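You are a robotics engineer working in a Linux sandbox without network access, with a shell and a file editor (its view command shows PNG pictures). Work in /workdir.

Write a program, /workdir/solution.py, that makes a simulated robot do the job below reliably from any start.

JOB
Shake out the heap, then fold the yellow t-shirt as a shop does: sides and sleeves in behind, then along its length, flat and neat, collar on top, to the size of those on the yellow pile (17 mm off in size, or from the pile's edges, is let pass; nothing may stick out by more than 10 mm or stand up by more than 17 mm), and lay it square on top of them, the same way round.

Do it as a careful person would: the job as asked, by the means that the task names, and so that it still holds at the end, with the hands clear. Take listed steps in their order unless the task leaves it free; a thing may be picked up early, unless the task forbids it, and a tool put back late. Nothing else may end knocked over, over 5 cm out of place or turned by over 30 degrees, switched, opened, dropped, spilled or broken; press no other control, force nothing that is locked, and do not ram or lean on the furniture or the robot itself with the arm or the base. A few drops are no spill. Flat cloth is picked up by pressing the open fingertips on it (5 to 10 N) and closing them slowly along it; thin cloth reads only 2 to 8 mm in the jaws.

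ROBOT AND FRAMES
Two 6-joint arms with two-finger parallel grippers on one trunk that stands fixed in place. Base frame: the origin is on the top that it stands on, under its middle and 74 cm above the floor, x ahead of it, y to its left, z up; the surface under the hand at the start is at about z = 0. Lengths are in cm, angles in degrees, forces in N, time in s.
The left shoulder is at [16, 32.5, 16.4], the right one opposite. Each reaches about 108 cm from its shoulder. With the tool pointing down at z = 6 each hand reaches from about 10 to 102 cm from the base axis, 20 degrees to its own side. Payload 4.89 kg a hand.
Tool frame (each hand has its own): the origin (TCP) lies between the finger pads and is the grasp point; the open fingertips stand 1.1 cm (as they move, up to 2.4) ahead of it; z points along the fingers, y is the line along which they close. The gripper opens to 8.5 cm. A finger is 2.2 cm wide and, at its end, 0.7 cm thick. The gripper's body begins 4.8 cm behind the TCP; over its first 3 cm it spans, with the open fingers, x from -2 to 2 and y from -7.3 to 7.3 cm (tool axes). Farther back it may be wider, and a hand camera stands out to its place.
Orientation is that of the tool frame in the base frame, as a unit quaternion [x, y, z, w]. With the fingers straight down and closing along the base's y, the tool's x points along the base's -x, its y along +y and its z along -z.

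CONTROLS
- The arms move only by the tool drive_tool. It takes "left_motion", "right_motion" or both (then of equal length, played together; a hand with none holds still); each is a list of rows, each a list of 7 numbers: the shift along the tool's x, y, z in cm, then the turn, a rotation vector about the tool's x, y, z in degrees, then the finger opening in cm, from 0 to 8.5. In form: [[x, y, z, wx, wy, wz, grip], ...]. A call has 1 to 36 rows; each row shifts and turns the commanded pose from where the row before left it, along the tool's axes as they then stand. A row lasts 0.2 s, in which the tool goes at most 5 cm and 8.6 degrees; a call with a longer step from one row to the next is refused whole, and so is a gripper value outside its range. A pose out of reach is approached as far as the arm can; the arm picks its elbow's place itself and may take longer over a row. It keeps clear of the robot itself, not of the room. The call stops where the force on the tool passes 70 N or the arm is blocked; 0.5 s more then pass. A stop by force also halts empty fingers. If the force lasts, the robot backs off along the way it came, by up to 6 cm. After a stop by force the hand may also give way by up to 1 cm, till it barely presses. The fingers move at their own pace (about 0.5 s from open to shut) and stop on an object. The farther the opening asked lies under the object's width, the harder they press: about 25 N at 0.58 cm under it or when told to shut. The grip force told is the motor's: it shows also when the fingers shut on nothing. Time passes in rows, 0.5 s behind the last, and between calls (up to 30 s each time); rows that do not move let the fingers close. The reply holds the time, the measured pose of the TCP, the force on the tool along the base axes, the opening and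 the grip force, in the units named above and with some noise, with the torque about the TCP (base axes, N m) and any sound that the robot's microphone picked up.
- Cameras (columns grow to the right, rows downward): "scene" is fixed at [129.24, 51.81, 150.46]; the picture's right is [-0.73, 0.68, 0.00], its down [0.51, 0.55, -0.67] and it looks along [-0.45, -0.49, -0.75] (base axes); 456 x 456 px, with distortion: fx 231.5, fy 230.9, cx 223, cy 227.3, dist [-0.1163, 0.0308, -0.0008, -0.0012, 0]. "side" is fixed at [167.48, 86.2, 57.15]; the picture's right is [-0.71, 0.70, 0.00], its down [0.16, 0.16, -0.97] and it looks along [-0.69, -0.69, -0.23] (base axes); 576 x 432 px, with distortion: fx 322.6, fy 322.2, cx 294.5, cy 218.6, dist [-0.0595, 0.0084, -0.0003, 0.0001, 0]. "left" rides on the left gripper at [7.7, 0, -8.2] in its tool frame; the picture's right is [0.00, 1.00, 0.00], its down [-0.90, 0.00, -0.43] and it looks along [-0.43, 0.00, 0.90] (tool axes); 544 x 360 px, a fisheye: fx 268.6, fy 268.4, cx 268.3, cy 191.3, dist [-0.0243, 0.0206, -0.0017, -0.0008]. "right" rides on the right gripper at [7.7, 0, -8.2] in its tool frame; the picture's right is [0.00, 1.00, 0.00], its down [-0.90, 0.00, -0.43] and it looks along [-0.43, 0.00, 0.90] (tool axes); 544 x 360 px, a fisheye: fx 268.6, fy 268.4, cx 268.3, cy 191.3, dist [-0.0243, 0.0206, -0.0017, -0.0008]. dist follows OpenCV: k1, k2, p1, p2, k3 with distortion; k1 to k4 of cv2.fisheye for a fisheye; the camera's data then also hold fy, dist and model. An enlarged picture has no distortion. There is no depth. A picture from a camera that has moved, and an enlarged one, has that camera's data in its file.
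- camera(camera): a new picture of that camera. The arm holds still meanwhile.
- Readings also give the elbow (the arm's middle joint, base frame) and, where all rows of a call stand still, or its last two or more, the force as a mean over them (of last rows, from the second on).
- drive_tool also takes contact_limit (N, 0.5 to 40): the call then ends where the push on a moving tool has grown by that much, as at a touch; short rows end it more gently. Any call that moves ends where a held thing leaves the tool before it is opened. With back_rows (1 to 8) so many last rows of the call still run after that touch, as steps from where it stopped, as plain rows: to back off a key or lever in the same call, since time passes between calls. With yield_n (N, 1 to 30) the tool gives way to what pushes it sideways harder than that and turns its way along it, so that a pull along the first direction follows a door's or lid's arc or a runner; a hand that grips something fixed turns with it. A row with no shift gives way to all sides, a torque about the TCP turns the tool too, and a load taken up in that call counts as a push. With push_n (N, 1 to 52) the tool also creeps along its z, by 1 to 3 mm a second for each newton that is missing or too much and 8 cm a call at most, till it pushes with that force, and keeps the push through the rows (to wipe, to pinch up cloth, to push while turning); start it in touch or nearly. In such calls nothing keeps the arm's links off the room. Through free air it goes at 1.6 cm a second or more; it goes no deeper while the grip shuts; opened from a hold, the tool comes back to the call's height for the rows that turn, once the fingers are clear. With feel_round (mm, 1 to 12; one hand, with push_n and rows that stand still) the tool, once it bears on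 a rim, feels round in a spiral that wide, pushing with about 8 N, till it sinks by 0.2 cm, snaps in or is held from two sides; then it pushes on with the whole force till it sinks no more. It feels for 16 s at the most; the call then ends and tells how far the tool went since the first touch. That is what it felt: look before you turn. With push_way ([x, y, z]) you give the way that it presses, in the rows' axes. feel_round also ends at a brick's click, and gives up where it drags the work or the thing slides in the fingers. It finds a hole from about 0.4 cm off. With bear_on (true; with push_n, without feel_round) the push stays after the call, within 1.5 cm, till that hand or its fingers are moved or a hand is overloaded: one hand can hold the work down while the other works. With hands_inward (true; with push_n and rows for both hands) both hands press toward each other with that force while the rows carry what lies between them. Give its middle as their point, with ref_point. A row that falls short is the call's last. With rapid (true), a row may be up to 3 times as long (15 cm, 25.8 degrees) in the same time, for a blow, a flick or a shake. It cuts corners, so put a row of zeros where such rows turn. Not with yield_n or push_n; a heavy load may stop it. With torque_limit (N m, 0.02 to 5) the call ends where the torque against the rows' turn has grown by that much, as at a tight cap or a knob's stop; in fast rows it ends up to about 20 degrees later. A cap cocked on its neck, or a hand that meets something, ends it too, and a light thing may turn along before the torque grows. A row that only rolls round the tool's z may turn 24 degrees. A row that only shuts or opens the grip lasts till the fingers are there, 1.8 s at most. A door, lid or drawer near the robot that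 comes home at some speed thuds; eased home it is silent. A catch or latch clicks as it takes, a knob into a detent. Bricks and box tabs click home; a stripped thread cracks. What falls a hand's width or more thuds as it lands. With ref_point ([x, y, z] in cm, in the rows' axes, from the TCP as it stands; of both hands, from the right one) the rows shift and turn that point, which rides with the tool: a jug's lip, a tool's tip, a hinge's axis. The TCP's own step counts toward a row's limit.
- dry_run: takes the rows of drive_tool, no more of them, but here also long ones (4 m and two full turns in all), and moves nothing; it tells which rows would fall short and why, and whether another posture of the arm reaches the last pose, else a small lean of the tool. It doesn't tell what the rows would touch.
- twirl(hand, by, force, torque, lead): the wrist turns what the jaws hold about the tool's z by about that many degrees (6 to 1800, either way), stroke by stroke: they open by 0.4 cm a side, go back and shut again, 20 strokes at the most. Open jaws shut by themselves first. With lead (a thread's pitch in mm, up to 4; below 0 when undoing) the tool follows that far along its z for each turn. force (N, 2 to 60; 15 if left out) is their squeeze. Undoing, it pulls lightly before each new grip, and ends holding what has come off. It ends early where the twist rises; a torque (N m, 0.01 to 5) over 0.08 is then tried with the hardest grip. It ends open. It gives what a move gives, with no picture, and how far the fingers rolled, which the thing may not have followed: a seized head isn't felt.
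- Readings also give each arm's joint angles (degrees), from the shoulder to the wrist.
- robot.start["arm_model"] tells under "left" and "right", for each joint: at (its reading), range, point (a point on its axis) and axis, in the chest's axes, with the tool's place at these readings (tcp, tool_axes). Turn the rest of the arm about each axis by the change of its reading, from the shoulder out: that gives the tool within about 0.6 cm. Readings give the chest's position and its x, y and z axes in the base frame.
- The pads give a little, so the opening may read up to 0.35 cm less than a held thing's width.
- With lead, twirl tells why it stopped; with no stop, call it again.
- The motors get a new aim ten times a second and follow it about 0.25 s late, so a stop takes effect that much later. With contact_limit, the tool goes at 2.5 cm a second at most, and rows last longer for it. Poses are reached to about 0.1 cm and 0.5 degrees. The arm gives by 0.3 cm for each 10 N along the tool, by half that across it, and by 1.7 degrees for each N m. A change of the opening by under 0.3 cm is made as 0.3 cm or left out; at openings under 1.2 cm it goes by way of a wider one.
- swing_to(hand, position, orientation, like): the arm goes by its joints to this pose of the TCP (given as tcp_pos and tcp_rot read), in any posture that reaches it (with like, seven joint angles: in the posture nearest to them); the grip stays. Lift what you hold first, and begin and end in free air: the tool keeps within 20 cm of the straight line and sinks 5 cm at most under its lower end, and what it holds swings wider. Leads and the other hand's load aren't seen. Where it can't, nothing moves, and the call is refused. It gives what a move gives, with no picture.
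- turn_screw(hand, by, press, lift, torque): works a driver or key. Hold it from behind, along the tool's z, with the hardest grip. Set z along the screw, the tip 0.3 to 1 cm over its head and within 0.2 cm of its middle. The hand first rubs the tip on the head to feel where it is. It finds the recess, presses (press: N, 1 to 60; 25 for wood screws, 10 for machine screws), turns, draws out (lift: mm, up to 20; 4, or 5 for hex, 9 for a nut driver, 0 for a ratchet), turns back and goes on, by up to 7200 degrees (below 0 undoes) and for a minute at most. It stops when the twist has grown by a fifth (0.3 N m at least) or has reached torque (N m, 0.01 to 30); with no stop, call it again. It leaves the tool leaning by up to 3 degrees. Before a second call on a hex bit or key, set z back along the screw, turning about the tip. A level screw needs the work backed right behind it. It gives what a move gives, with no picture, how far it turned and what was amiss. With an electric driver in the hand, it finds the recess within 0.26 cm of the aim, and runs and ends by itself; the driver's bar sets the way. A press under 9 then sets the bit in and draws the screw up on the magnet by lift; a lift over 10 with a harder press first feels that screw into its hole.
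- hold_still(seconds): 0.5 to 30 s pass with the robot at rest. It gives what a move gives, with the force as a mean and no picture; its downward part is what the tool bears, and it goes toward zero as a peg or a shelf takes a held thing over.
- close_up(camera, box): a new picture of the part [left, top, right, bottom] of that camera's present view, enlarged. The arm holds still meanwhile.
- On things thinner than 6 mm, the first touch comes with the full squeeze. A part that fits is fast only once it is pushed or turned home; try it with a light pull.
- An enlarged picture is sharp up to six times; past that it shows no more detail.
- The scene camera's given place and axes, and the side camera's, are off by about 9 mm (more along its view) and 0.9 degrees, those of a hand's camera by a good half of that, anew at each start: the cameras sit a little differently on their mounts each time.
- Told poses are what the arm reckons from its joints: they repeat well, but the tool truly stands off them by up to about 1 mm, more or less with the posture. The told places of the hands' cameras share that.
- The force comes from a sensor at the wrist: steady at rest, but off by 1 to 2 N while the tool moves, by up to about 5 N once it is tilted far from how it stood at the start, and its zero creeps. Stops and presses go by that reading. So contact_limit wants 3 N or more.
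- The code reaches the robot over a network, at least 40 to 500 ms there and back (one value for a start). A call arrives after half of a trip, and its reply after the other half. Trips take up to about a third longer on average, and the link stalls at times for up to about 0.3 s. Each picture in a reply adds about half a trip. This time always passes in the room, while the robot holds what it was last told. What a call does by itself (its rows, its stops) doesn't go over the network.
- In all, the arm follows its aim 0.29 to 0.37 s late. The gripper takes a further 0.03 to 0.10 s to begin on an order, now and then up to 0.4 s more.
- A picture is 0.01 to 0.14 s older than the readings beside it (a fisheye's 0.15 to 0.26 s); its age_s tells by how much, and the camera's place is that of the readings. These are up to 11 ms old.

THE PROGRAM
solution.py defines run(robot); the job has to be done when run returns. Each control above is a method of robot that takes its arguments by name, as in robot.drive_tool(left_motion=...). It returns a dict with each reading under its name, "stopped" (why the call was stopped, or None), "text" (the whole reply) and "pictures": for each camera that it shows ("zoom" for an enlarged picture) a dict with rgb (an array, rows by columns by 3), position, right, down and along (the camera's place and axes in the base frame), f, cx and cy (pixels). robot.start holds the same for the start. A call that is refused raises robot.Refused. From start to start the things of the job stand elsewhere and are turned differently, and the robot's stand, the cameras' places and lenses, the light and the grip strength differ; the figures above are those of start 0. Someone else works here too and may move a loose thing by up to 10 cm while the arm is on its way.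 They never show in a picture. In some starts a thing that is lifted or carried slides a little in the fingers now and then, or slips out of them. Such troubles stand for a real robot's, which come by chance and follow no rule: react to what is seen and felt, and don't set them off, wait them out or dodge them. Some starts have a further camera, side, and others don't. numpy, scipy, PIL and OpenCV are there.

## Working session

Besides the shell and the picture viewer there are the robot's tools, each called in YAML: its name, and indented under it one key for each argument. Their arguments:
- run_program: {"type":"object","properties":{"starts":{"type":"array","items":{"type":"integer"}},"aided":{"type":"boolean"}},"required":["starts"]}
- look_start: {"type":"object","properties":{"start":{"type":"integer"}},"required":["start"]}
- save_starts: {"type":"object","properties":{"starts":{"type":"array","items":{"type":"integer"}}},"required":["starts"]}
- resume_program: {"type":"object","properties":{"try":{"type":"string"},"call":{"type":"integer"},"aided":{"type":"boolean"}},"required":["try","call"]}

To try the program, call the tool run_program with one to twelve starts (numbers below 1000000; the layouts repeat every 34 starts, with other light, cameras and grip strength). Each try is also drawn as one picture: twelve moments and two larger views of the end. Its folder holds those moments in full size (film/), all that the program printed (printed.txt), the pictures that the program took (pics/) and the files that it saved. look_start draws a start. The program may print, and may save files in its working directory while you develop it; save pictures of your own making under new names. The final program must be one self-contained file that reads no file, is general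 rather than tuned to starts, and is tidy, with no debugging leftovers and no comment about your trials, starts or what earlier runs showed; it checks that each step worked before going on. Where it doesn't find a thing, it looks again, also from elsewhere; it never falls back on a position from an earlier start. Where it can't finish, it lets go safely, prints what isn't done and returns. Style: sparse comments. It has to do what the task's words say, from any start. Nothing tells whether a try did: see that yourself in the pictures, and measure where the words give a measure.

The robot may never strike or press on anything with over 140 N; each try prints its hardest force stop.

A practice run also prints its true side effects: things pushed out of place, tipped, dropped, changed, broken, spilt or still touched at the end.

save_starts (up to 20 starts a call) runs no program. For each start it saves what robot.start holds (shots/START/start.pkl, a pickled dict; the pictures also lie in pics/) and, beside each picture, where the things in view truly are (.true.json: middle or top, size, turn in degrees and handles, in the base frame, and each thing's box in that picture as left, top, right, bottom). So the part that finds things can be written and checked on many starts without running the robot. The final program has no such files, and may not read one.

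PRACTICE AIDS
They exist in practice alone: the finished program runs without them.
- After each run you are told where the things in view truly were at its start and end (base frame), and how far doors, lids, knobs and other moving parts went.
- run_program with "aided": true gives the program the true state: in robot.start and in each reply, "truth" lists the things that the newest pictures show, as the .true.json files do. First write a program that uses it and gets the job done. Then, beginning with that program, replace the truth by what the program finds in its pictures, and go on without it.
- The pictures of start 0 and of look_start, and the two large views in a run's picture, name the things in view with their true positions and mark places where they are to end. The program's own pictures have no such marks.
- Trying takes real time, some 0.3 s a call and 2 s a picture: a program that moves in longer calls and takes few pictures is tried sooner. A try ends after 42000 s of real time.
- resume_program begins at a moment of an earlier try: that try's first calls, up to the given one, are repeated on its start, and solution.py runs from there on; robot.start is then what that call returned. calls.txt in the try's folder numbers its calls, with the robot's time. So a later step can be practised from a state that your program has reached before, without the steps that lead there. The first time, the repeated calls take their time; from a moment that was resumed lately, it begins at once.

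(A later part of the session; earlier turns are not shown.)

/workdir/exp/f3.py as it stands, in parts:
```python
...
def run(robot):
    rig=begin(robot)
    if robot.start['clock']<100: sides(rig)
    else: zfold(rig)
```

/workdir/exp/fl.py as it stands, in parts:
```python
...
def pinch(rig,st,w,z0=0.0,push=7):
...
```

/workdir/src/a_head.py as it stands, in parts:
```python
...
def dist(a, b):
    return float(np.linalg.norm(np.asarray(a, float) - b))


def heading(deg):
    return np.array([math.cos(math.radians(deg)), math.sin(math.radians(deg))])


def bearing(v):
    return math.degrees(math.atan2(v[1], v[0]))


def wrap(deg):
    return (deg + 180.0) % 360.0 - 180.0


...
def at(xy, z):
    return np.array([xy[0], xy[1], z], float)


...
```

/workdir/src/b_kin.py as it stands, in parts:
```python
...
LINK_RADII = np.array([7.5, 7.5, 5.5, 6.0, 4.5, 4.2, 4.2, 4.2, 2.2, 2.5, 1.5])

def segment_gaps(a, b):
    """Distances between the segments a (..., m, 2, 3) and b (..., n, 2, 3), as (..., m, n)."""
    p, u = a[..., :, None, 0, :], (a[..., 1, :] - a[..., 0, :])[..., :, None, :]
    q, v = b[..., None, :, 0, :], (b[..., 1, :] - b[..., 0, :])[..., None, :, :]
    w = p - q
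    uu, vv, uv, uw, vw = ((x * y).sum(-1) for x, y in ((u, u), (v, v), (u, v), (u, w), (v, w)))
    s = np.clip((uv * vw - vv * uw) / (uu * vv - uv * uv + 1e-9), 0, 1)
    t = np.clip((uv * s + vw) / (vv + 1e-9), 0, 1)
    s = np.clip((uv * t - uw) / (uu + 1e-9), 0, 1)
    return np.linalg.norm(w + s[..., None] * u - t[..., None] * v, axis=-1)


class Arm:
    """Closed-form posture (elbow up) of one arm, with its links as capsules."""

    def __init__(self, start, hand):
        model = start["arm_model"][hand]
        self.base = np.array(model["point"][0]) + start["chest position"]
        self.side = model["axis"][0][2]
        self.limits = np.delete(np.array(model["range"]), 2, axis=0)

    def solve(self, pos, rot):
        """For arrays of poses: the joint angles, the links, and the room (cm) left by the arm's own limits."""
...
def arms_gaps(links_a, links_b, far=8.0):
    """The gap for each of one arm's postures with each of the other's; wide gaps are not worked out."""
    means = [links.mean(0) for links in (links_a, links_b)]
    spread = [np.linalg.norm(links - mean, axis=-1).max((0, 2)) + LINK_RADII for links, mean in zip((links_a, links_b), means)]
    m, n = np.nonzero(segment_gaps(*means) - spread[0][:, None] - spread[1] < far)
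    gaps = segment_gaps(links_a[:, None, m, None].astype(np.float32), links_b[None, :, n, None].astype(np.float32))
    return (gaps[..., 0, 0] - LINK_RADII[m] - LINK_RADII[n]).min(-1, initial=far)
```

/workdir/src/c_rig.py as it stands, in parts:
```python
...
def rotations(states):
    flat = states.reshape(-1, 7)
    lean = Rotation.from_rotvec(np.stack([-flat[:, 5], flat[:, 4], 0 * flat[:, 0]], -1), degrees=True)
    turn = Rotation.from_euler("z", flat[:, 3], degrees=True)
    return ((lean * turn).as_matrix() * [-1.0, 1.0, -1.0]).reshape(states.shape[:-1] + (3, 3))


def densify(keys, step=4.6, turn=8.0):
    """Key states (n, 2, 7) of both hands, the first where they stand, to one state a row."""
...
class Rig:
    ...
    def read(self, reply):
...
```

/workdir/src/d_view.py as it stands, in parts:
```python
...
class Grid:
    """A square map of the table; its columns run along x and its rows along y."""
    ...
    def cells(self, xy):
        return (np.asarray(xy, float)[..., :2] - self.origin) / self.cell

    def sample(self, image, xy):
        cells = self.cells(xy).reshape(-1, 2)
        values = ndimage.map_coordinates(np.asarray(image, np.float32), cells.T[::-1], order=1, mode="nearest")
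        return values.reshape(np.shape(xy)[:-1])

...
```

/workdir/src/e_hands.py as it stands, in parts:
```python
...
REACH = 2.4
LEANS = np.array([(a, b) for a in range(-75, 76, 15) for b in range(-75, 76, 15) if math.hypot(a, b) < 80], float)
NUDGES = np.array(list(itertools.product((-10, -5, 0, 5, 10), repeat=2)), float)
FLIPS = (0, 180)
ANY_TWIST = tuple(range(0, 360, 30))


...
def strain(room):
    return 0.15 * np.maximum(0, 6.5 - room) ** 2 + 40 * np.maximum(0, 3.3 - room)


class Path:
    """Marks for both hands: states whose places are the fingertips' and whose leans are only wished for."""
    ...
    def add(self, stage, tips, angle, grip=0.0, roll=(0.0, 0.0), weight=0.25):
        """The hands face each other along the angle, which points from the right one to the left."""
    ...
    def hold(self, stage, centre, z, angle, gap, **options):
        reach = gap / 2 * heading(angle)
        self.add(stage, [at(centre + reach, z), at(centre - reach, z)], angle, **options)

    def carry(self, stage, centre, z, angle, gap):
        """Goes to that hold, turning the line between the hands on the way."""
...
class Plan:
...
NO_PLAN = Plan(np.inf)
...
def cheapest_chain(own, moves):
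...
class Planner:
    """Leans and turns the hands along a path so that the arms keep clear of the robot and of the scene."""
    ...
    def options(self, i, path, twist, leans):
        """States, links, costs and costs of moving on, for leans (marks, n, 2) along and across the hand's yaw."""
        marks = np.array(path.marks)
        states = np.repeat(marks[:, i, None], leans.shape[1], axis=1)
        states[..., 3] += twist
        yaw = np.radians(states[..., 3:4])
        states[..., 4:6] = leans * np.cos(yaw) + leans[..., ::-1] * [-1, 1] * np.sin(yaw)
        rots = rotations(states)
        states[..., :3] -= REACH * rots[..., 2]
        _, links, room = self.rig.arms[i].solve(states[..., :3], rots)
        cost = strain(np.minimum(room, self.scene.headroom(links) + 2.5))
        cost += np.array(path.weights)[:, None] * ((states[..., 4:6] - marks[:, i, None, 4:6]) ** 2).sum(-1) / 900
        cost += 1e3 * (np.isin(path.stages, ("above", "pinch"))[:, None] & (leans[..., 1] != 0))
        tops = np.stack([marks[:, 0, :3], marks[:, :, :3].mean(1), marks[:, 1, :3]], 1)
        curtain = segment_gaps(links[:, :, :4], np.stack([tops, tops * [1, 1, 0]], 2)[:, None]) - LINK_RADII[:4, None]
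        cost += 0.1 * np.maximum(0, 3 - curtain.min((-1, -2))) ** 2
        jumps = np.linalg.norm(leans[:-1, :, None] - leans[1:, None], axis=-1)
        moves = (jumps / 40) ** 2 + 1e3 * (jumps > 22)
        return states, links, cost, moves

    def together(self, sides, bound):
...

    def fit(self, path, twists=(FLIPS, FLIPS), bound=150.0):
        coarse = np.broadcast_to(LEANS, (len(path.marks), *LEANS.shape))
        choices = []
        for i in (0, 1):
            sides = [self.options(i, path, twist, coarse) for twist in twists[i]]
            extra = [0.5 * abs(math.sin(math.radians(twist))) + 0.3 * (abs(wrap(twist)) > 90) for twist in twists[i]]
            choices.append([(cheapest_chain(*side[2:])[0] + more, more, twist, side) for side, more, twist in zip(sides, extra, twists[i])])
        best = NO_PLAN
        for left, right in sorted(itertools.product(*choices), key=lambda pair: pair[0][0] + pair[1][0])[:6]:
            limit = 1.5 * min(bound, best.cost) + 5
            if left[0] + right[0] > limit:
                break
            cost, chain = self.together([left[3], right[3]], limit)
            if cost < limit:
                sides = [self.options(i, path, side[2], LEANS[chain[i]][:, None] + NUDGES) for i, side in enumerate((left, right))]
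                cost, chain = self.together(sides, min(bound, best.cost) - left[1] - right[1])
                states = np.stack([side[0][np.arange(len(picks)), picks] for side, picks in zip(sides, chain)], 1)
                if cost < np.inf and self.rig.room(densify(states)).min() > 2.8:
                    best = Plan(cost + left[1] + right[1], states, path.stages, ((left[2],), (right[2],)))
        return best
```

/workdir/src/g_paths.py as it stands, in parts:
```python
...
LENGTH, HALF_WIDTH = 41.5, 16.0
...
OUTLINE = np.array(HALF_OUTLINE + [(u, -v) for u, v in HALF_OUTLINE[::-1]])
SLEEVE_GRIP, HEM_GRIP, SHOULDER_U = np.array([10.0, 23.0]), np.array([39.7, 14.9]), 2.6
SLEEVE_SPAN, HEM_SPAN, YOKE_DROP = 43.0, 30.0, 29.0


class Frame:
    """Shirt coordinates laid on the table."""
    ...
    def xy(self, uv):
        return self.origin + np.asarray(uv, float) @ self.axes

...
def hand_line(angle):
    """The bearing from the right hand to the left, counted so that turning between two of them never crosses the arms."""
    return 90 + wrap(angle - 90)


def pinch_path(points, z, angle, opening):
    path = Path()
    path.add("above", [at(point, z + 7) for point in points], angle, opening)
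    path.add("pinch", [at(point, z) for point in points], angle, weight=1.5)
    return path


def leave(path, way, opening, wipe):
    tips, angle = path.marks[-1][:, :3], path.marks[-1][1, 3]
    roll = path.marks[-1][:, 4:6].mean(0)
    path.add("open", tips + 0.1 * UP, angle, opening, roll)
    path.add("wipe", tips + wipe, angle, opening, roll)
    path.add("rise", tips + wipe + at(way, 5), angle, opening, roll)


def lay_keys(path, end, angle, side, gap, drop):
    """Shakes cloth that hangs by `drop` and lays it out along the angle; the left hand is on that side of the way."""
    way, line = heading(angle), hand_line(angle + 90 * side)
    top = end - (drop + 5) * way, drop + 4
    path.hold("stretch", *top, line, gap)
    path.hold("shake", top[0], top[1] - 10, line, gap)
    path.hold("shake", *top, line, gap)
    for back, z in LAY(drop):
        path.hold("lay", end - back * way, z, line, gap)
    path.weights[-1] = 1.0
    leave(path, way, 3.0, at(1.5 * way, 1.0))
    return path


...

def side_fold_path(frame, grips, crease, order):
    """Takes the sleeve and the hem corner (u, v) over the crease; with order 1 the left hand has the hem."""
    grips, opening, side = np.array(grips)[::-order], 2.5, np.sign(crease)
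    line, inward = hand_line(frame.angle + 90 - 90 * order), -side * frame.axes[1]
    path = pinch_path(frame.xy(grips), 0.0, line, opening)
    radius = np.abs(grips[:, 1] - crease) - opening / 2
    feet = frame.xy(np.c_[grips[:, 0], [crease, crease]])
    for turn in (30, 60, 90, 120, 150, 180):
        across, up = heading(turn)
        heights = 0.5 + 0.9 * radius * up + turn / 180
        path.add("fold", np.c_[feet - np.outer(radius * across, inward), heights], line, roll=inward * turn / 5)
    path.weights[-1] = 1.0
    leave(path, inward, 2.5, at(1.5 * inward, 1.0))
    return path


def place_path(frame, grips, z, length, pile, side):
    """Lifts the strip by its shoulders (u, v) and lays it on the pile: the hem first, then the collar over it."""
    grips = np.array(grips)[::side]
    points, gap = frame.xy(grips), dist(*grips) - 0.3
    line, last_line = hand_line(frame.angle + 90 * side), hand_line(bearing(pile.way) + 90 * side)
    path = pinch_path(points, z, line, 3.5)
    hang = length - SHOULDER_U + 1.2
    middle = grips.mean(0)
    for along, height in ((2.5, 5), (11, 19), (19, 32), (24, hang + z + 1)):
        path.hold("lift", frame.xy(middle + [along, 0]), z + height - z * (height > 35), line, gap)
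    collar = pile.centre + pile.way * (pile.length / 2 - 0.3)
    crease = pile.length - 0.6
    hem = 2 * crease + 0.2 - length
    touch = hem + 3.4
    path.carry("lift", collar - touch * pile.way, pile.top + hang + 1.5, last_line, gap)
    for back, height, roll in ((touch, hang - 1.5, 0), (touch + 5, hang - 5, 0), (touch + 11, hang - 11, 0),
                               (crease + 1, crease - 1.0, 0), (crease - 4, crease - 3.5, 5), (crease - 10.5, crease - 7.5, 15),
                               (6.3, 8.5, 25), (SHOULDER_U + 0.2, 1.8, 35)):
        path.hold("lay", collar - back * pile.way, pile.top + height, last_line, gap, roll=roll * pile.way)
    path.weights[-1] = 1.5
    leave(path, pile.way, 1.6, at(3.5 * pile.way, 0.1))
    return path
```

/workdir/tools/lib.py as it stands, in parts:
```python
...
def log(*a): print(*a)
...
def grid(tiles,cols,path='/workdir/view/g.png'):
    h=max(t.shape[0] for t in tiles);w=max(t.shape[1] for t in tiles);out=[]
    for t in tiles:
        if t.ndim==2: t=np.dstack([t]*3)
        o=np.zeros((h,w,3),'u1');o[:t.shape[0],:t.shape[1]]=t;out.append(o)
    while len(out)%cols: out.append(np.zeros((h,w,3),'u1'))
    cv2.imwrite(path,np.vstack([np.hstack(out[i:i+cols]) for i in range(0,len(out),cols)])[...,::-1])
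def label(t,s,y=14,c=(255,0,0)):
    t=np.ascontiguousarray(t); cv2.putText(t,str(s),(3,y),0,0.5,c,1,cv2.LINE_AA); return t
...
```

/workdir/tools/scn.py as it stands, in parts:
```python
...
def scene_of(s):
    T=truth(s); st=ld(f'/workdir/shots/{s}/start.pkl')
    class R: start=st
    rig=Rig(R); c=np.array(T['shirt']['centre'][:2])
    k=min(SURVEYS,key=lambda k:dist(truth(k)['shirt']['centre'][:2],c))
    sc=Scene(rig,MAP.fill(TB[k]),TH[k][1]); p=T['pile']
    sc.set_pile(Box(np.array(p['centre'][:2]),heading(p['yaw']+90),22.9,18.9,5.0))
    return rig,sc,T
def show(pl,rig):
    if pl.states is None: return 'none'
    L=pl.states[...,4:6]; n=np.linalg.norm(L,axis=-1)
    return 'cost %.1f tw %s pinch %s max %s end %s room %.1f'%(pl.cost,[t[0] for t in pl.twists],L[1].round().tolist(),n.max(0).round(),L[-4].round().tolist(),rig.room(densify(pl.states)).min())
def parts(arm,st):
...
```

```bash
cd /workdir && rm -f src/base0.py && python3 - <<'E'
s=open('src/e_hands.py').read()
s=s.replace('''FLIPS = (0, 180)
ANY_TWIST = tuple(range(0, 360, 30))
''','''FLIPS = list(itertools.product((0, 180), repeat=2))
TWISTS = list(itertools.product(range(0, 360, 30), repeat=2))
''')
s=s.replace('''        states[..., 3] += twist
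''','''        odd = wrap(2 * twist) / 2
        lifted = np.cumsum(~np.isin(path.stages, ("above", "pinch"))) / (path.stages.count("lift") + 1e-9)
        states[..., 3] += (twist - odd * np.minimum(lifted, 1))[:, None]
''')
i=s.index('    def fit(')
s=s[:i]+'''    def plans(self, path, twists, bound):
        """Plans for these turns of the two hands about their own axes, the cheapest first."""
        coarse = np.broadcast_to(LEANS, (len(path.marks), *LEANS.shape))
        sides = [{twist: self.options(i, path, twist, coarse) for twist in {pair[i] for pair in twists}} for i in (0, 1)]
        alone = [{twist: cheapest_chain(*side[2:])[0] for twist, side in choices.items()} for choices in sides]
        extra = {pair: sum(0.5 * abs(heading(t)[1]) + 0.3 * (abs(wrap(t)) > 90) for t in pair) for pair in twists}
        found = []
        for least, pair in sorted((alone[0][pair[0]] + alone[1][pair[1]] + extra[pair], pair) for pair in twists):
            cost, chain = self.together([sides[i][pair[i]] for i in (0, 1)], 2 * bound + 5) if least < 2 * bound else (np.inf, None)
            if cost < np.inf:
                fine = [self.options(i, path, pair[i], LEANS[chain[i]][:, None] + NUDGES) for i in (0, 1)]
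                cost, chain = self.together(fine, bound)
                states = np.stack([side[0][np.arange(len(picks)), picks] for side, picks in zip(fine, chain)], 1)
                if cost < bound and self.rig.room(densify(states)).min() > 2.8:
                    found.append(Plan(cost + extra[pair], states, path.stages, pair))
                    bound = min(bound, cost + 2.0 * (len(twists) > 4))
        return sorted(found, key=lambda plan: plan.cost)

    def fit(self, path, twists=FLIPS, bound=150.0):
        return (self.plans(path, twists, bound) + [NO_PLAN])[0]
'''
open('src/e_hands.py','w').write(s)

s=open('src/g_paths.py').read()
i=s.index('def lay_keys'); j=s.index('def side_fold_path')
s=s[:i]+'''class Lay:
    """Where hanging cloth is laid out: the hands end at `end`, going along `angle`, the left one on that side."""

    def __init__(self, end, angle, side, cost=0.0):
        self.end, self.way, self.side, self.cost = end, heading(angle), side, cost
        self.line = hand_line(angle + 90 * side)
        self.top = end - LAY_BACK * self.way

    def finish(self, path, gap):
        path.hold("stretch", self.top, HANG, self.line, gap)
        path.hold("shake", self.top, HANG - 10, self.line, gap)
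        path.hold("shake", self.top, HANG, self.line, gap)
        for back, z in LAY_CURVE:
            path.hold("lay", self.end - back * self.way, z, self.line, gap)
        path.weights[-1] = 1.0
        leave(path, self.way, 3.0, at(1.5 * self.way, 1.0))
        return path

    def path_from(self, points, opening, gap):
        line = hand_line(bearing(points[0] - points[1]))
        path = pinch_path(points, 0.0, line, opening)
        path.add("lift", [at(point, 6) for point in points], line)
        path.carry("lift", self.top, HANG, self.line, min(max(dist(*points) - 2, 20), gap - 2))
        return self.finish(path, gap)


'''+s[j:]
s=s.replace('''SLEEVE_SPAN, HEM_SPAN, YOKE_DROP = 43.0, 30.0, 29.0
''','''SLEEVE_SPAN, HEM_SPAN = 43.0, 30.0
HANG, LAY_BACK, LAY_CURVE = 44.0, 46.0, [(40, 37), (28, 28), (7, 4.5), (0, 1.0)]
''')
open('src/g_paths.py','w').write(s)
E
cat > src/h_places.py <<'E'


# ---------------------------------------------------------------- choosing where to work

class Layout:
    """Ranks the places on the table for laying the shirt out and for folding it."""

    def __init__(self, planner):
        self.planner, self.scene, self.arms = planner, planner.scene, planner.rig.arms
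        self.grid = Grid((15, 0), 92, 4.0)
        self.ease = {z: [self._ease(arm, z) for arm in self.arms] for z in (0.0, HANG)}
        spots = MAP.points()[::5, ::5, :2][self.scene.free[::5, ::5] > 10]
        self.angles = np.tile(np.arange(0, 360, 15), len(spots))
        self.centres = np.repeat(spots, 24, axis=0)
        ways = np.stack([np.cos(np.radians(self.angles)), np.sin(np.radians(self.angles))], -1)
        self.axes = np.stack([ways, ways[:, ::-1] * [-1, 1]], 1)
        self.pile_sides = {side: self._pile_cost(side) for side in (1, -1)}
        self.folding = {side: self._folding_places(side) for side in (1, -1)}
        log("layout", self.pile_sides, {k: [(l.end.round().tolist(), round(bearing(l.way)), round(l.cost, 1)) for l in v] for k, v in self.folding.items()})  # dev

    def _ease(self, arm, z):
        tips = self.grid.points(z)[:, :, None]
        leans = np.array([size * heading(way) for size in (25, 50) for way in range(0, 360, 45)] + [(0, 0)])
        states = np.zeros((*tips.shape[:2], len(leans), 7))
        states[..., 3] = np.degrees(np.arctan2(tips[..., 1] - arm.base[1], tips[..., 0] - arm.base[0]))
        states[..., 4:6] = leans
        rots = rotations(states)
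        room = arm.solve(tips - REACH * rots[..., 2], rots)[2]
        return np.minimum((strain(room) + (leans ** 2).sum(1) / 700).min(-1), 100)

    def effort(self, left, right, z=0.0):
        """A quick guess at the cost of having the hands at these places."""
        lines = [np.stack([arm.base[:2] + 0 * tip, tip], -2)[..., None, :, :] for arm, tip in zip(self.arms, (left, right))]
        apart = segment_gaps(*lines)[..., 0, 0]
        reach = sum(self.grid.sample(ease, tip) for ease, tip in zip(self.ease[z], (left, right)))
        return reach + 0.08 * np.maximum(0, 15 - apart) ** 2

    def _xy(self, u, v):
        """That spot of the shirt for every candidate place."""
        return self.centres + np.array([u - LENGTH / 2, v]) @ self.axes

    def _pair(self, u, v, z=0.0):
        return self.effort(self._xy(u, v), self._xy(u, -v), z)

    def _crowding(self, outline):
        ring = np.concatenate([np.linspace(a, b, 5)[1:] for a, b in zip(outline, np.roll(outline, -1, axis=0))])
        margin = np.min([MAP.sample(self.scene.free, self._xy(*uv)) for uv in ring], axis=0)
        return 0.25 * np.maximum(0, 5 - margin) ** 2 + 10 * np.maximum(0, -margin)

    def _laying(self, u, side, gap):
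        return self._pair(u - LAY_BACK, side * gap / 2, HANG) + self._pair(u, side * gap / 2)

    def _best(self, costs, count):
        """The cheapest candidates that differ from one another."""
        costs, chosen = costs.copy(), []
        while len(chosen) < count and costs.min() < 100:
            k = costs.argmin()
            chosen.append(k)
            costs[(np.linalg.norm(self.centres - self.centres[k], axis=1) < 7) & (np.abs(wrap(self.angles - self.angles[k])) < 20)] = np.inf
        return chosen

    def _pile_cost(self, side):
        path = Path()
        pile_keys(path, self.scene.pile, side, 15.4, LENGTH)
        return self.planner.fit(path).cost

    def _folding_places(self, side):
        """Lays, with the left hand on that side, after which the shirt can be folded and taken to the pile."""
        crease, costs = self.scene.pile.width / 2, self._crowding(OUTLINE - [[2, 0]] * (OUTLINE[:, :1] < 5))
        for flap in (1, -1):
            spots = [[self._xy(u, flap * across) for u, across in (grip, (grip[0], 2 * crease - grip[1]))] for grip in (SLEEVE_GRIP, HEM_GRIP)]
            costs += np.minimum(*(sum(self.effort(*pair) for pair in zip(*spots[::order])) for order in (1, -1)))
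        costs += np.minimum(*(self._pair(SHOULDER_U, 7.7 * s) + self.pile_sides[s] - min(self.pile_sides.values()) for s in (1, -1)))
        costs += self._laying(HEM_GRIP[0], side, HEM_SPAN)
        lays = []
        for k in self._best(costs, 8):
            frame = Frame(self._xy(0, 0)[k], self.angles[k])
            lay = Lay(frame.xy((HEM_GRIP[0], 0)), frame.angle, side, self._crowding(OUTLINE)[k])
            bound = min([120.0] + [other.cost + 10 for other in lays])
            lay.cost += self.planner.fit(lay.finish(Path(), HEM_SPAN), bound=bound).cost
            if lay.cost < bound:
                lay.cost += self.folding_cost(frame, bound - lay.cost)
            if lay.cost < bound:
                lays.append(lay)
        return sorted(lays, key=lambda lay: lay.cost)

    def folding_cost(self, frame, bound):
        cost = 0.0
        for flap in (1, -1):
            grips = np.array([SLEEVE_GRIP, HEM_GRIP]) * [1, flap]
            cost += self.side_fold(frame, grips, flap * self.scene.pile.width / 2, bound - cost).cost
        least = min(self.pile_sides.values())
        return cost + self.placing(frame, [(SHOULDER_U, 7.7), (SHOULDER_U, -7.7)], LENGTH, bound - cost + least).cost - least

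    def _cheapest(self, paths, bound):
        best = NO_PLAN
        for path in sorted(paths, key=lambda path: self.effort(*path.marks[1][:, :2])):
            if bound > 0:
                best = min(best, self.planner.fit(path, bound=min(bound, best.cost)), key=lambda plan: plan.cost)
        return best

    def side_fold(self, frame, grips, crease, bound=150.0):
        return self._cheapest([side_fold_path(frame, grips, crease, order) for order in (1, -1)], bound)

    def placing(self, frame, grips, length, bound=250.0):
        sides = [side for side, cost in self.pile_sides.items() if cost < bound] or [1, -1]
        return self._cheapest([place_path(frame, grips, length, self.scene.pile, side) for side in sides], bound)

    def opening_places(self, gap, length):
        """Lays after which the end that comes down first, `length` behind the hands, can be taken for the last lay."""
        outline = np.array([(LENGTH - length, 17), (LENGTH - 8, 17), (LENGTH, gap / 2 + 2)])
        costs = self._crowding(np.concatenate([outline, outline[::-1] * [1, -1]]))
        onward = {side: min([60.0] + [lay.cost for lay in lays]) for side, lays in self.folding.items()}
        grips = {side: self._pair(LENGTH - length + 4, -side * 14) for side in (1, -1)}
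        costs += sum(np.minimum(*(1.5 * grips[s] + onward[s * face] for s in (1, -1))) for face in (1, -1)) / 2 - min(onward.values())
        lays = []
        for side in (1, -1):
            total = costs + self._laying(LENGTH, side, gap)
            lays += [Lay(self._xy(LENGTH, 0)[k], self.angles[k], side, total[k]) for k in self._best(total, 6)]
        return sorted(lays, key=lambda lay: lay.cost)

    def spreading(self, options, opening, gap, twists):
        """The cheapest of the options (the two hands' grips, lays), as its plan and its lay."""
        best, chosen, tries = NO_PLAN, None, []
        for points, lays in options:
            line = hand_line(bearing(points[0] - points[1]))
            pinches = self.planner.plans(pinch_path(points, 0.0, line, opening), twists, 100.0)[:3]
            tries += [(pinches[0].cost + lay.cost + abs(lay.line - line) / 90, points, lay, pinches) for lay in lays if pinches]
        for least, points, lay, pinches in sorted(tries, key=lambda entry: entry[0])[:8]:
            if least < best.cost:
                pairs = [pinch.twists for pinch in pinches] if len(twists) > 4 else twists
                plan = self.planner.fit(lay.path_from(points, opening, gap), pairs, min(150.0, best.cost - lay.cost))
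                if plan.cost + lay.cost < best.cost:
                    best, chosen = plan, lay
                    best.cost += lay.cost
        return best, chosen
E
python3 - <<'E'
s=open('/workdir/src/g_paths.py').read()
i=s.index('def place_path')
s=s[:i]+'''def pile_keys(path, pile, side, gap, length):
    """Lays the hanging strip on the pile: the hem first, then the collar over it."""
    line, hang = hand_line(bearing(pile.way) + 90 * side), length - SHOULDER_U + 1.2
    collar = pile.centre + pile.way * (pile.length / 2 - 0.3)
    crease = pile.length - 0.6
    touch = 2 * crease + 3.6 - length
    (path.carry if path.marks else path.hold)("lift", collar - touch * pile.way, pile.top + hang + 1.5, line, gap)
    for back, height, roll in ((touch, hang - 1.5, 0), (touch + 5, hang - 5, 0), (touch + 11, hang - 11, 0),
                               (crease + 1, crease - 1, 0), (crease - 4, crease - 3.5, 5), (crease - 10.5, crease - 7.5, 15),
                               (6.3, 8.5, 25), (SHOULDER_U + 0.2, 1.8, 35)):
        path.hold("lay", collar - back * pile.way, pile.top + height, line, gap, roll=roll * pile.way)
    path.weights[-1] = 1.5
    leave(path, 0.2 * pile.way, 1.6, at(2.8 * pile.way, 0.4))
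    return path


def place_path(frame, grips, length, pile, side):
    """Lifts the strip by its shoulders (u, v) and takes it to the pile."""
    grips = np.array(grips)[::side]
    line, gap = hand_line(frame.angle + 90 * side), dist(*grips) - 0.3
    path = pinch_path(frame.xy(grips), 0.4, line, 3.5)
    for along, height in ((2.5, 5), (11, 19), (19, 32), (24, length + 1)):
        path.hold("lift", frame.xy(grips.mean(0) + [along, 0]), height, line, gap)
    return pile_keys(path, pile, side, gap, length)
'''
open('/workdir/src/g_paths.py','w').write(s)
s=open('/workdir/tools/scn.py').read()
s=s.replace("[t[0] for t in pl.twists]","pl.twists")
open('/workdir/tools/scn.py','w').write(s)
E
cat > /tmp/t.py <<'E'
exec(open('/workdir/tools/scn.py').read())
tiles=[]
for s in map(int,sys.argv[1:]):
    rig,sc,T=scene_of(s); t=time.time(); print('==',s)
    L=Layout(Planner(rig,sc)); print('  %.0fs'%(time.time()-t)); t=time.time()
    oc=np.array(T['shirt']['own_corners'])[2:,:2]
    lays=L.opening_places(SLEEVE_SPAN,31)
    pl,lay=L.spreading([(oc,lays),(oc[::-1],lays)],3,SLEEVE_SPAN,TWISTS)
    print('  open',lay and (lay.end.round(),round(bearing(lay.way)),lay.side,round(lay.cost,1)),show(pl,rig),'%.0fs'%(time.time()-t))
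    im=np.dstack([np.where(sc.free>0,255,120).astype('u1')]*3)
    if lay:
        F=Frame(lay.end,bearing(lay.way)); cv2.polylines(im,[MAP.cells(F.xy([(0,23),(-8,16),(-27,16),(-27,-16),(-8,-16),(0,-23)])).astype('i4')],True,(0,160,0))
        for face in (1,-1):
            t=time.time(); pts=F.xy([(-25,-14),(-25,14)])
            pl,l2=L.spreading([(pts[::sg],L.folding[sg*face]) for sg in (1,-1)],4,HEM_SPAN,FLIPS)
            print('  hem face',face,l2 and (l2.end.round(),round(bearing(l2.way)),l2.side,round(l2.cost,1)),show(pl,rig),'%.0fs'%(time.time()-t))
            if l2: cv2.polylines(im,[MAP.cells(Frame(l2.end-l2.way*39.7,bearing(l2.way)).xy(OUTLINE)).astype('i4')],True,(255,0,0) if face>0 else (0,0,255))
    cv2.imwrite(f'/tmp/lay{s}.png',label(im[::-1],s))
E
(python3 /tmp/t.py 0 1 2 19 > /tmp/o1.txt 2>&1 &) ; OMP_NUM_THREADS=1 python3 /tmp/t.py 9 12 22 > /tmp/o2.txt 2>&1; sleep 20; cat /tmp/o1.txt /tmp/o2.txt
```

```text
== 9
layout {1: np.float64(1.5265677123846235), -1: np.float64(55.35475898681522)} {1: [([56.0, -4.0], -30, np.float64(2.5)), ([52.0, 14.0], 60, np.float64(4.3)), ([53.0, -7.0], -15, np.float64(5.1)), ([51.0, 16.0], 45, np.float64(7.1)), ([59.0, -12.0], -30, np.float64(7.4))], -1: [([35.0, -21.0], -90, np.float64(7.1)), ([42.0, -24.0], -90, np.float64(7.6)), ([32.0, 19.0], 90, np.float64(10.7))]}
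  90s
  open (array([ 45., -20.]), -75, 1, np.float64(0.9)) cost 4.5 tw (180, 0) pinch [[-5.0, 9.0], [5.0, -9.0]] max [20. 21.] end [[10.0, 3.0], [2.0, 11.0]] room 5.6 32s
  hem face 1 (array([56., -4.]), -30, 1, np.float64(2.5)) cost 3.2 tw (0, 0) pinch [[-10.0, -3.0], [10.0, 3.0]] max [11. 10.] end [[7.0, 2.0], [-5.0, -9.0]] room 6.7 0s
  hem face -1 (array([56., -4.]), -30, 1, np.float64(2.5)) cost 2.9 tw (180, 0) pinch [[10.0, 3.0], [-10.0, -3.0]] max [11. 10.] end [[5.0, 9.0], [-5.0, -9.0]] room 6.9 0s
== 12
layout {1: np.float64(0.45305555555555554), -1: np.float64(2.859722903116973)} {1: [], -1: []}
  35s
  open (array([-35.,  23.]), 150, -1, np.float64(3.0)) cost 5.1 tw (30, 0) pinch [[-14.0, -4.0], [10.0, -2.0]] max [18. 10.] end [[-4.0, 2.0], [-5.0, -9.0]] room 5.5 36s
  hem face 1 None none 1s
  hem face -1 None none 1s
== 22
layout {1: np.float64(52.26690793882396), -1: np.float64(27.549903073083826)} {1: [([28.0, 19.0], 90, np.float64(11.5)), ([32.0, 24.0], 90, np.float64(13.8)), ([35.0, 26.0], 105, np.float64(18.2)), ([25.0, -16.0], -90, np.float64(25.7))], -1: [([19.0, 12.0], 165, np.float64(17.2)), ([14.0, 7.0], 165, np.float64(18.1)), ([35.0, 26.0], 105, np.float64(19.9)), ([23.0, 16.0], 105, np.float64(19.9)), ([28.0, 21.0], 105, np.float64(20.2)), ([23.0, -18.0], -105, np.float64(20.3)), ([26.0, -16.0], -120, np.float64(20.4))]}
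  182s
  open (array([32., 23.]), 90, 1, np.float64(1.9)) cost 14.9 tw (180, 90) pinch [[1.0, 5.0], [34.0, -9.0]] max [30. 45.] end [[-5.0, -20.0], [10.0, -0.0]] room 3.9 53s
  hem face 1 (array([28., 19.]), 90, 1, np.float64(11.5)) cost 17.1 tw (0, 0) pinch [[10.0, 0.0], [10.0, 0.0]] max [30. 25.] end [[-10.0, -15.0], [10.0, -0.0]] room 5.1 5s
  hem face -1 (array([28., 19.]), 90, 1, np.float64(11.5)) cost 14.0 tw (180, 180) pinch [[-10.0, 0.0], [10.0, -0.0]] max [18. 16.] end [[-10.0, -15.0], [10.0, -0.0]] room 5.8 1s
```

```bash
sleep 120; cat /tmp/o1.txt; cd /workdir; cat > /tmp/p.py <<'E'
exec(open('/workdir/tools/scn.py').read())
import cProfile,pstats
rig,sc,T=scene_of(9)
cProfile.run('L=Layout(Planner(rig,sc))','/tmp/prof')
pstats.Stats('/tmp/prof').sort_stats('cumtime').print_stats(18)
E
python3 /tmp/p.py | cut -c1-150; nproc
```

```text
layout {1: np.float64(1.5265677123846235), -1: np.float64(55.35475898681522)} {1: [([56.0, -4.0], -30, np.float64(2.5)), ([52.0, 14.0], 60, np.float64
Wed Dec 30 08:01:27 2026    /tmp/prof

         941356 function calls (941332 primitive calls) in 89.554 seconds

   Ordered by: cumulative time
   List reduced from 222 to 18 due to restriction <18>

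   ncalls  tottime  percall  cumtime  percall filename:lineno(function)
        1    0.000    0.000   89.554   89.554 {built-in method builtins.exec}
        1    0.000    0.000   89.554   89.554 <string>:1(<module>)
        1    0.001    0.001   89.554   89.554 /workdir/src/h_places.py:8(__init__)
       86    0.009    0.000   87.336    1.016 /workdir/src/e_hands.py:153(fit)
       86    0.014    0.000   87.327    1.015 /workdir/src/e_hands.py:135(plans)
        2    0.001    0.000   84.720   42.360 /workdir/src/h_places.py:67(_folding_places)
      298    0.031    0.000   80.320    0.270 /workdir/src/e_hands.py:123(together)
     5789   24.085    0.004   79.900    0.014 /workdir/src/b_kin.py:13(segment_gaps)
     1260    0.828    0.001   75.699    0.060 /workdir/src/b_kin.py:77(arms_gaps)
       16    0.001    0.000   71.853    4.491 /workdir/src/h_places.py:87(folding_cost)
       48    0.000    0.000   71.797    1.496 /workdir/src/h_places.py:95(_cheapest)
       32    0.001    0.000   53.817    1.682 /workdir/src/h_places.py:102(side_fold)
    34734   12.673    0.000   44.404    0.001 /workdir/src/b_kin.py:18(<genexpr>)
    80331   44.400    0.001   44.400    0.001 {method 'reduce' of 'numpy.ufunc' objects}
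    33767    0.024    0.000   31.794    0.001 {method 'sum' of 'numpy.ndarray' objects}
       16    0.000    0.000   18.036    1.127 /workdir/src/h_places.py:105(placing)


2
```

```bash
cd /workdir; pkill -f /tmp/t.py; cat /tmp/o1.txt; python3 - <<'E'
s=open('src/b_kin.py').read()
i=s.index('def segment_gaps'); j=s.index('class Arm')
s=s[:i]+'''def segment_gaps(a, b):
    """Distances between the segments a (..., m, 2, dim) and b (..., n, 2, dim), as (..., m, n)."""
    a, b = (np.moveaxis(x, (-2, -1), (0, 1)).astype(np.float32, order="C") for x in (a[..., :, None, :, :], b[..., None, :, :, :]))
    u, v, w = a[1] - a[0], b[1] - b[0], [p - q for p, q in zip(a[0], b[0])]
    uu, vv, uv, uw, vw = (sum(p * q for p, q in zip(x, y)) for x, y in ((u, u), (v, v), (u, v), (u, w), (v, w)))
    s = np.clip((uv * vw - vv * uw) / np.maximum(uu * vv - uv * uv, 1e-3), 0, 1)
    t = np.clip((uv * s + vw) / (vv + 1e-6), 0, 1)
    s = np.clip((uv * t - uw) / (uu + 1e-6), 0, 1)
    return np.sqrt(sum((z + s * x - t * y) ** 2 for x, y, z in zip(u, v, w)))


'''+s[j:]
s=s.replace('''    gaps = segment_gaps(links_a[:, None, m, None].astype(np.float32), links_b[None, :, n, None].astype(np.float32))
    return (gaps[..., 0, 0] - LINK_RADII[m] - LINK_RADII[n]).min(-1, initial=far)
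''','''    gaps = segment_gaps(links_a.swapaxes(0, 1)[m], links_b.swapaxes(0, 1)[n])
    return (gaps - (LINK_RADII[m] + LINK_RADII[n])[:, None, None]).min(0, initial=far)
''').replace("far=8.0","far=6.5")
open('src/b_kin.py','w').write(s)
E
export OMP_NUM_THREADS=1; python3 /tmp/t.py 0 1 2 19 > /tmp/o1.txt 2>&1 & python3 /tmp/t.py 3 4 8 33 > /tmp/o2.txt 2>&1; wait; cat /tmp/o1.txt /tmp/o2.txt | sed 's/np.float64//g'
```

```text
== 0
layout {1: (45.0700797337412), -1: (25.20194709956124)} {1: [([28.0, 19.0], 90, (12.3))], -1: [([16.0, 5.0], 180, (25.4)), ([23.0, 16.0], 105, (26.2)), ([30.0, 21.0], 105, (27.8)), ([23.0, -19.0], -120, (28.1)), ([20.0, -21.0], -105, (32.6)), ([11.0, 0.0], 180, (35.0))]}
  33s
  open (array([38., 20.]), 75, 1, np.float32(2.6)) cost 17.0 tw (180, 90) pinch [[1.0, 5.0], [34.0, -9.0]] max [22. 45.] end [[4.0, -22.0], [10.0, -3.0]] room 3.8 10s
  hem face 1 (array([28., 19.]), 90, 1, (12.3)) cost 18.3 tw (0, 0) pinch [[10.0, -3.0], [14.0, -4.0]] max [30. 25.] end [[-10.0, -15.0], [10.0, -0.0]] room 5.4 1s
  hem face -1 (array([28., 19.]), 90, 1, (12.3)) cost 14.9 tw (180, 180) pinch [[-10.0, 3.0], [10.0, -3.0]] max [18. 16.] end [[-10.0, -15.0], [10.0, -0.0]] room 5.8 0s
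== 1
layout {1: (22.478218483196486), -1: (8.601678240459016)} {1: [([21.0, -19.0], -120, (11.8)), ([27.0, -19.0], -90, (12.7)), ([16.0, -24.0], -120, (17.7)), ([25.0, 16.0], 90, (18.1))], -1: [([27.0, -19.0], -90, (14.8)), ([21.0, -19.0], -120, (16.8)), ([25.0, 16.0], 90, (16.9)), ([12.0, 2.0], 165, (18.4))]}
  28s
  open (array([12.,  3.]), 165, -1, np.float32(3.4)) cost 15.7 tw (240, 270) pinch [[18.0, -18.0], [24.0, -6.0]] max [30. 30.] end [[14.0, -4.0], [-2.0, 11.0]] room 3.9 7s
  hem face 1 (array([ 27., -19.]), -90, 1, (12.7)) cost 16.4 tw (180, 0) pinch [[3.0, 10.0], [-3.0, -10.0]] max [18. 25.] end [[10.0, 0.0], [-10.0, 15.0]] room 5.5 1s
  hem face -1 (array([12.,  2.]), 165, -1, (18.4)) cost 19.7 tw (180, 0) pinch [[3.0, 10.0], [-3.0, -10.0]] max [10. 10.] end [[10.0, -3.0], [0.0, 0.0]] room 6.0 2s
== 2
layout {1: (3.3947260240833494), -1: inf} {1: [([53.0, -7.0], -15, (4.8)), ([42.0, 13.0], 75, (6.6)), ([45.0, -26.0], -75, (8.2)), ([53.0, -15.0], -15, (9.7)), ([48.0, 11.0], 45, (12.3))], -1: [([42.0, 16.0], 75, (10.4)), ([35.0, -24.0], -90, (10.7)), ([30.0, -19.0], -90, (12.0)), ([28.0, 16.0], 90, (18.6))]}
  26s
  open (array([ 35., -23.]), -90, 1, np.float32(1.5)) cost 9.3 tw (0, 0) pinch [[-5.0, 9.0], [5.0, -9.0]] max [35. 34.] end [[10.0, 0.0], [-5.0, 20.0]] room 5.4 8s
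  hem face 1 (array([53., -7.]), -15, 1, (4.8)) cost 5.8 tw (0, 0) pinch [[0.0, 0.0], [10.0, -0.0]] max [11. 10.] end [[6.0, 4.0], [-3.0, -10.0]] room 5.2 0s
  hem face -1 (array([53., -7.]), -15, 1, (4.8)) cost 5.8 tw (180, 0) pinch [[10.0, 0.0], [0.0, 0.0]] max [11. 10.] end [[3.0, 10.0], [-3.0, -10.0]] room 5.2 0s
== 19
layout {1: (14.195929305873213), -1: inf} {1: [([56.0, -7.0], -30, (2.8)), ([50.0, -23.0], -75, (4.8)), ([56.0, 11.0], 45, (5.2)), ([59.0, -14.0], -30, (5.3)), ([51.0, -12.0], -30, (7.4)), ([51.0, 16.0], 45, (7.6))], -1: [([42.0, -24.0], -90, (8.1)), ([35.0, -21.0], -90, (8.3)), ([42.0, 13.0], 75, (8.9)), ([32.0, 19.0], 90, (10.9)), ([27.0, -16.0], -90, (16.1))]}
  19s
  open (array([ 45., -20.]), -75, 1, np.float32(0.9)) cost 4.5 tw (180, 0) pinch [[-5.0, 9.0], [5.0, -9.0]] max [20. 21.] end [[10.0, 3.0], [2.0, 11.0]] room 5.6 6s
  hem face 1 (array([56., -7.]), -30, 1, (2.8)) cost 3.3 tw (0, 0) pinch [[-10.0, -3.0], [10.0, 3.0]] max [11. 10.] end [[5.0, 9.0], [-5.0, -9.0]] room 6.5 0s
  hem face -1 (array([56., -7.]), -30, 1, (2.8)) cost 3.2 tw (180, 0) pinch [[10.0, 3.0], [-10.0, -3.0]] max [11. 10.] end [[5.0, 9.0], [-5.0, -9.0]] room 7.4 0s
== 3
layout {1: (50.664433935631756), -1: (24.95368616123512)} {1: [([30.0, 21.0], 90, (14.2)), ([25.0, 16.0], 90, (20.7)), ([46.0, 16.0], 45, (20.7)), ([27.0, -16.0], -90, (23.8))], -1: [([30.0, 23.0], 105, (15.3)), ([38.0, 28.0], 105, (18.1)), ([14.0, 5.0], 180, (21.8)), ([23.0, 18.0], 105, (23.3)), ([19.0, 10.0], 180, (23.7))]}
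  31s
  open (array([52., -7.]), -45, 1, np.float32(0.6)) cost 11.3 tw (240, 270) pinch [[18.0, -18.0], [24.0, -6.0]] max [30. 30.] end [[7.0, 7.0], [-7.0, -7.0]] room 3.8 9s
  hem face 1 (array([30., 21.]), 90, 1, (14.2)) cost 16.8 tw (180, 180) pinch [[-7.0, -7.0], [11.0, 11.0]] max [22. 15.] end [[-10.0, -20.0], [10.0, -0.0]] room 5.9 1s
  hem face -1 (array([30., 21.]), 90, 1, (14.2)) cost 17.7 tw (0, 0) pinch [[7.0, 7.0], [-7.0, -7.0]] max [25. 25.] end [[-10.0, -20.0], [10.0, -0.0]] room 5.8 0s
== 4
layout {1: (42.59821717875285), -1: (34.375865429143765)} {1: [([28.0, 19.0], 90, (11.0)), ([20.0, -23.0], -105, (14.2)), ([25.0, -16.0], -90, (18.6))], -1: [([17.0, 10.0], 165, (11.0)), ([28.0, 18.0], 105, (12.8)), ([21.0, -19.0], -120, (15.8)), ([25.0, 16.0], 90, (16.4)), ([25.0, -16.0], -90, (18.2)), ([12.0, 5.0], 165, (19.2))]}
  39s
  open (array([55., -7.]), -45, 1, np.float32(2.8)) cost 12.9 tw (240, 270) pinch [[18.0, -18.0], [24.0, -6.0]] max [30. 30.] end [[7.0, 7.0], [-7.0, -7.0]] room 3.8 7s
  hem face 1 (array([28., 19.]), 90, 1, (11.0)) cost 14.3 tw (180, 180) pinch [[-4.0, -4.0], [11.0, 11.0]] max [18. 16.] end [[-10.0, -15.0], [15.0, -0.0]] room 5.8 1s
  hem face -1 (array([17., 10.]), 165, -1, (11.0)) cost 15.5 tw (0, 180) pinch [[-4.0, -4.0], [11.0, 11.0]] max [18. 36.] end [[16.0, 1.0], [15.0, -20.0]] room 4.9 1s
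== 8
layout {1: (19.12856960036709), -1: (8.336514183656329)} {1: [([23.0, -19.0], -120, (12.8)), ([20.0, -23.0], -105, (14.4)), ([25.0, 16.0], 90, (20.9))], -1: [([18.0, -21.0], -120, (18.2)), ([25.0, 16.0], 90, (19.5)), ([26.0, -19.0], -120, (24.6))]}
  27s
  open (array([40., 18.]), 75, 1, np.float32(7.0)) cost 22.3 tw (180, 90) pinch [[1.0, 5.0], [34.0, -9.0]] max [25. 45.] end [[1.0, -16.0], [10.0, -3.0]] room 3.9 7s
  hem face 1 (array([ 23., -19.]), -120, 1, (12.8)) cost 15.9 tw (180, 180) pinch [[10.0, -3.0], [-10.0, 3.0]] max [16. 21.] end [[9.0, -5.0], [-4.0, 2.0]] room 5.9 0s
  hem face -1 (array([ 20., -23.]), -105, 1, (14.4)) cost 21.7 tw (0, 0) pinch [[5.0, -1.0], [10.0, -3.0]] max [30. 35.] end [[10.0, -3.0], [-12.0, 14.0]] room 5.2 2s
== 33
layout {1: (28.06596124266222), -1: (13.150342047908962)} {1: [([23.0, -19.0], -120, (12.6)), ([20.0, -21.0], -105, (12.9)), ([25.0, 16.0], 90, (22.2))], -1: [([18.0, -21.0], -120, (17.2)), ([25.0, 16.0], 90, (21.0)), ([26.0, -19.0], -120, (24.4))]}
  20s
  open (array([10.,  3.]), 165, -1, np.float32(4.3)) cost 17.0 tw (240, 270) pinch [[18.0, -18.0], [24.0, -6.0]] max [30. 30.] end [[13.0, -9.0], [-2.0, 11.0]] room 3.7 5s
  hem face 1 (array([ 20., -21.]), -105, 1, (12.9)) cost 17.5 tw (180, 0) pinch [[3.0, 10.0], [-3.0, -10.0]] max [11. 21.] end [[10.0, -3.0], [-2.0, 11.0]] room 4.0 1s
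  hem face -1 (array([ 18., -21.]), -120, -1, (17.2)) cost 24.6 tw (0, 180) pinch [[1.0, 5.0], [-3.0, -10.0]] max [29. 47.] end [[-21.0, -17.0], [16.0, -32.0]] room 3.4 1s
```

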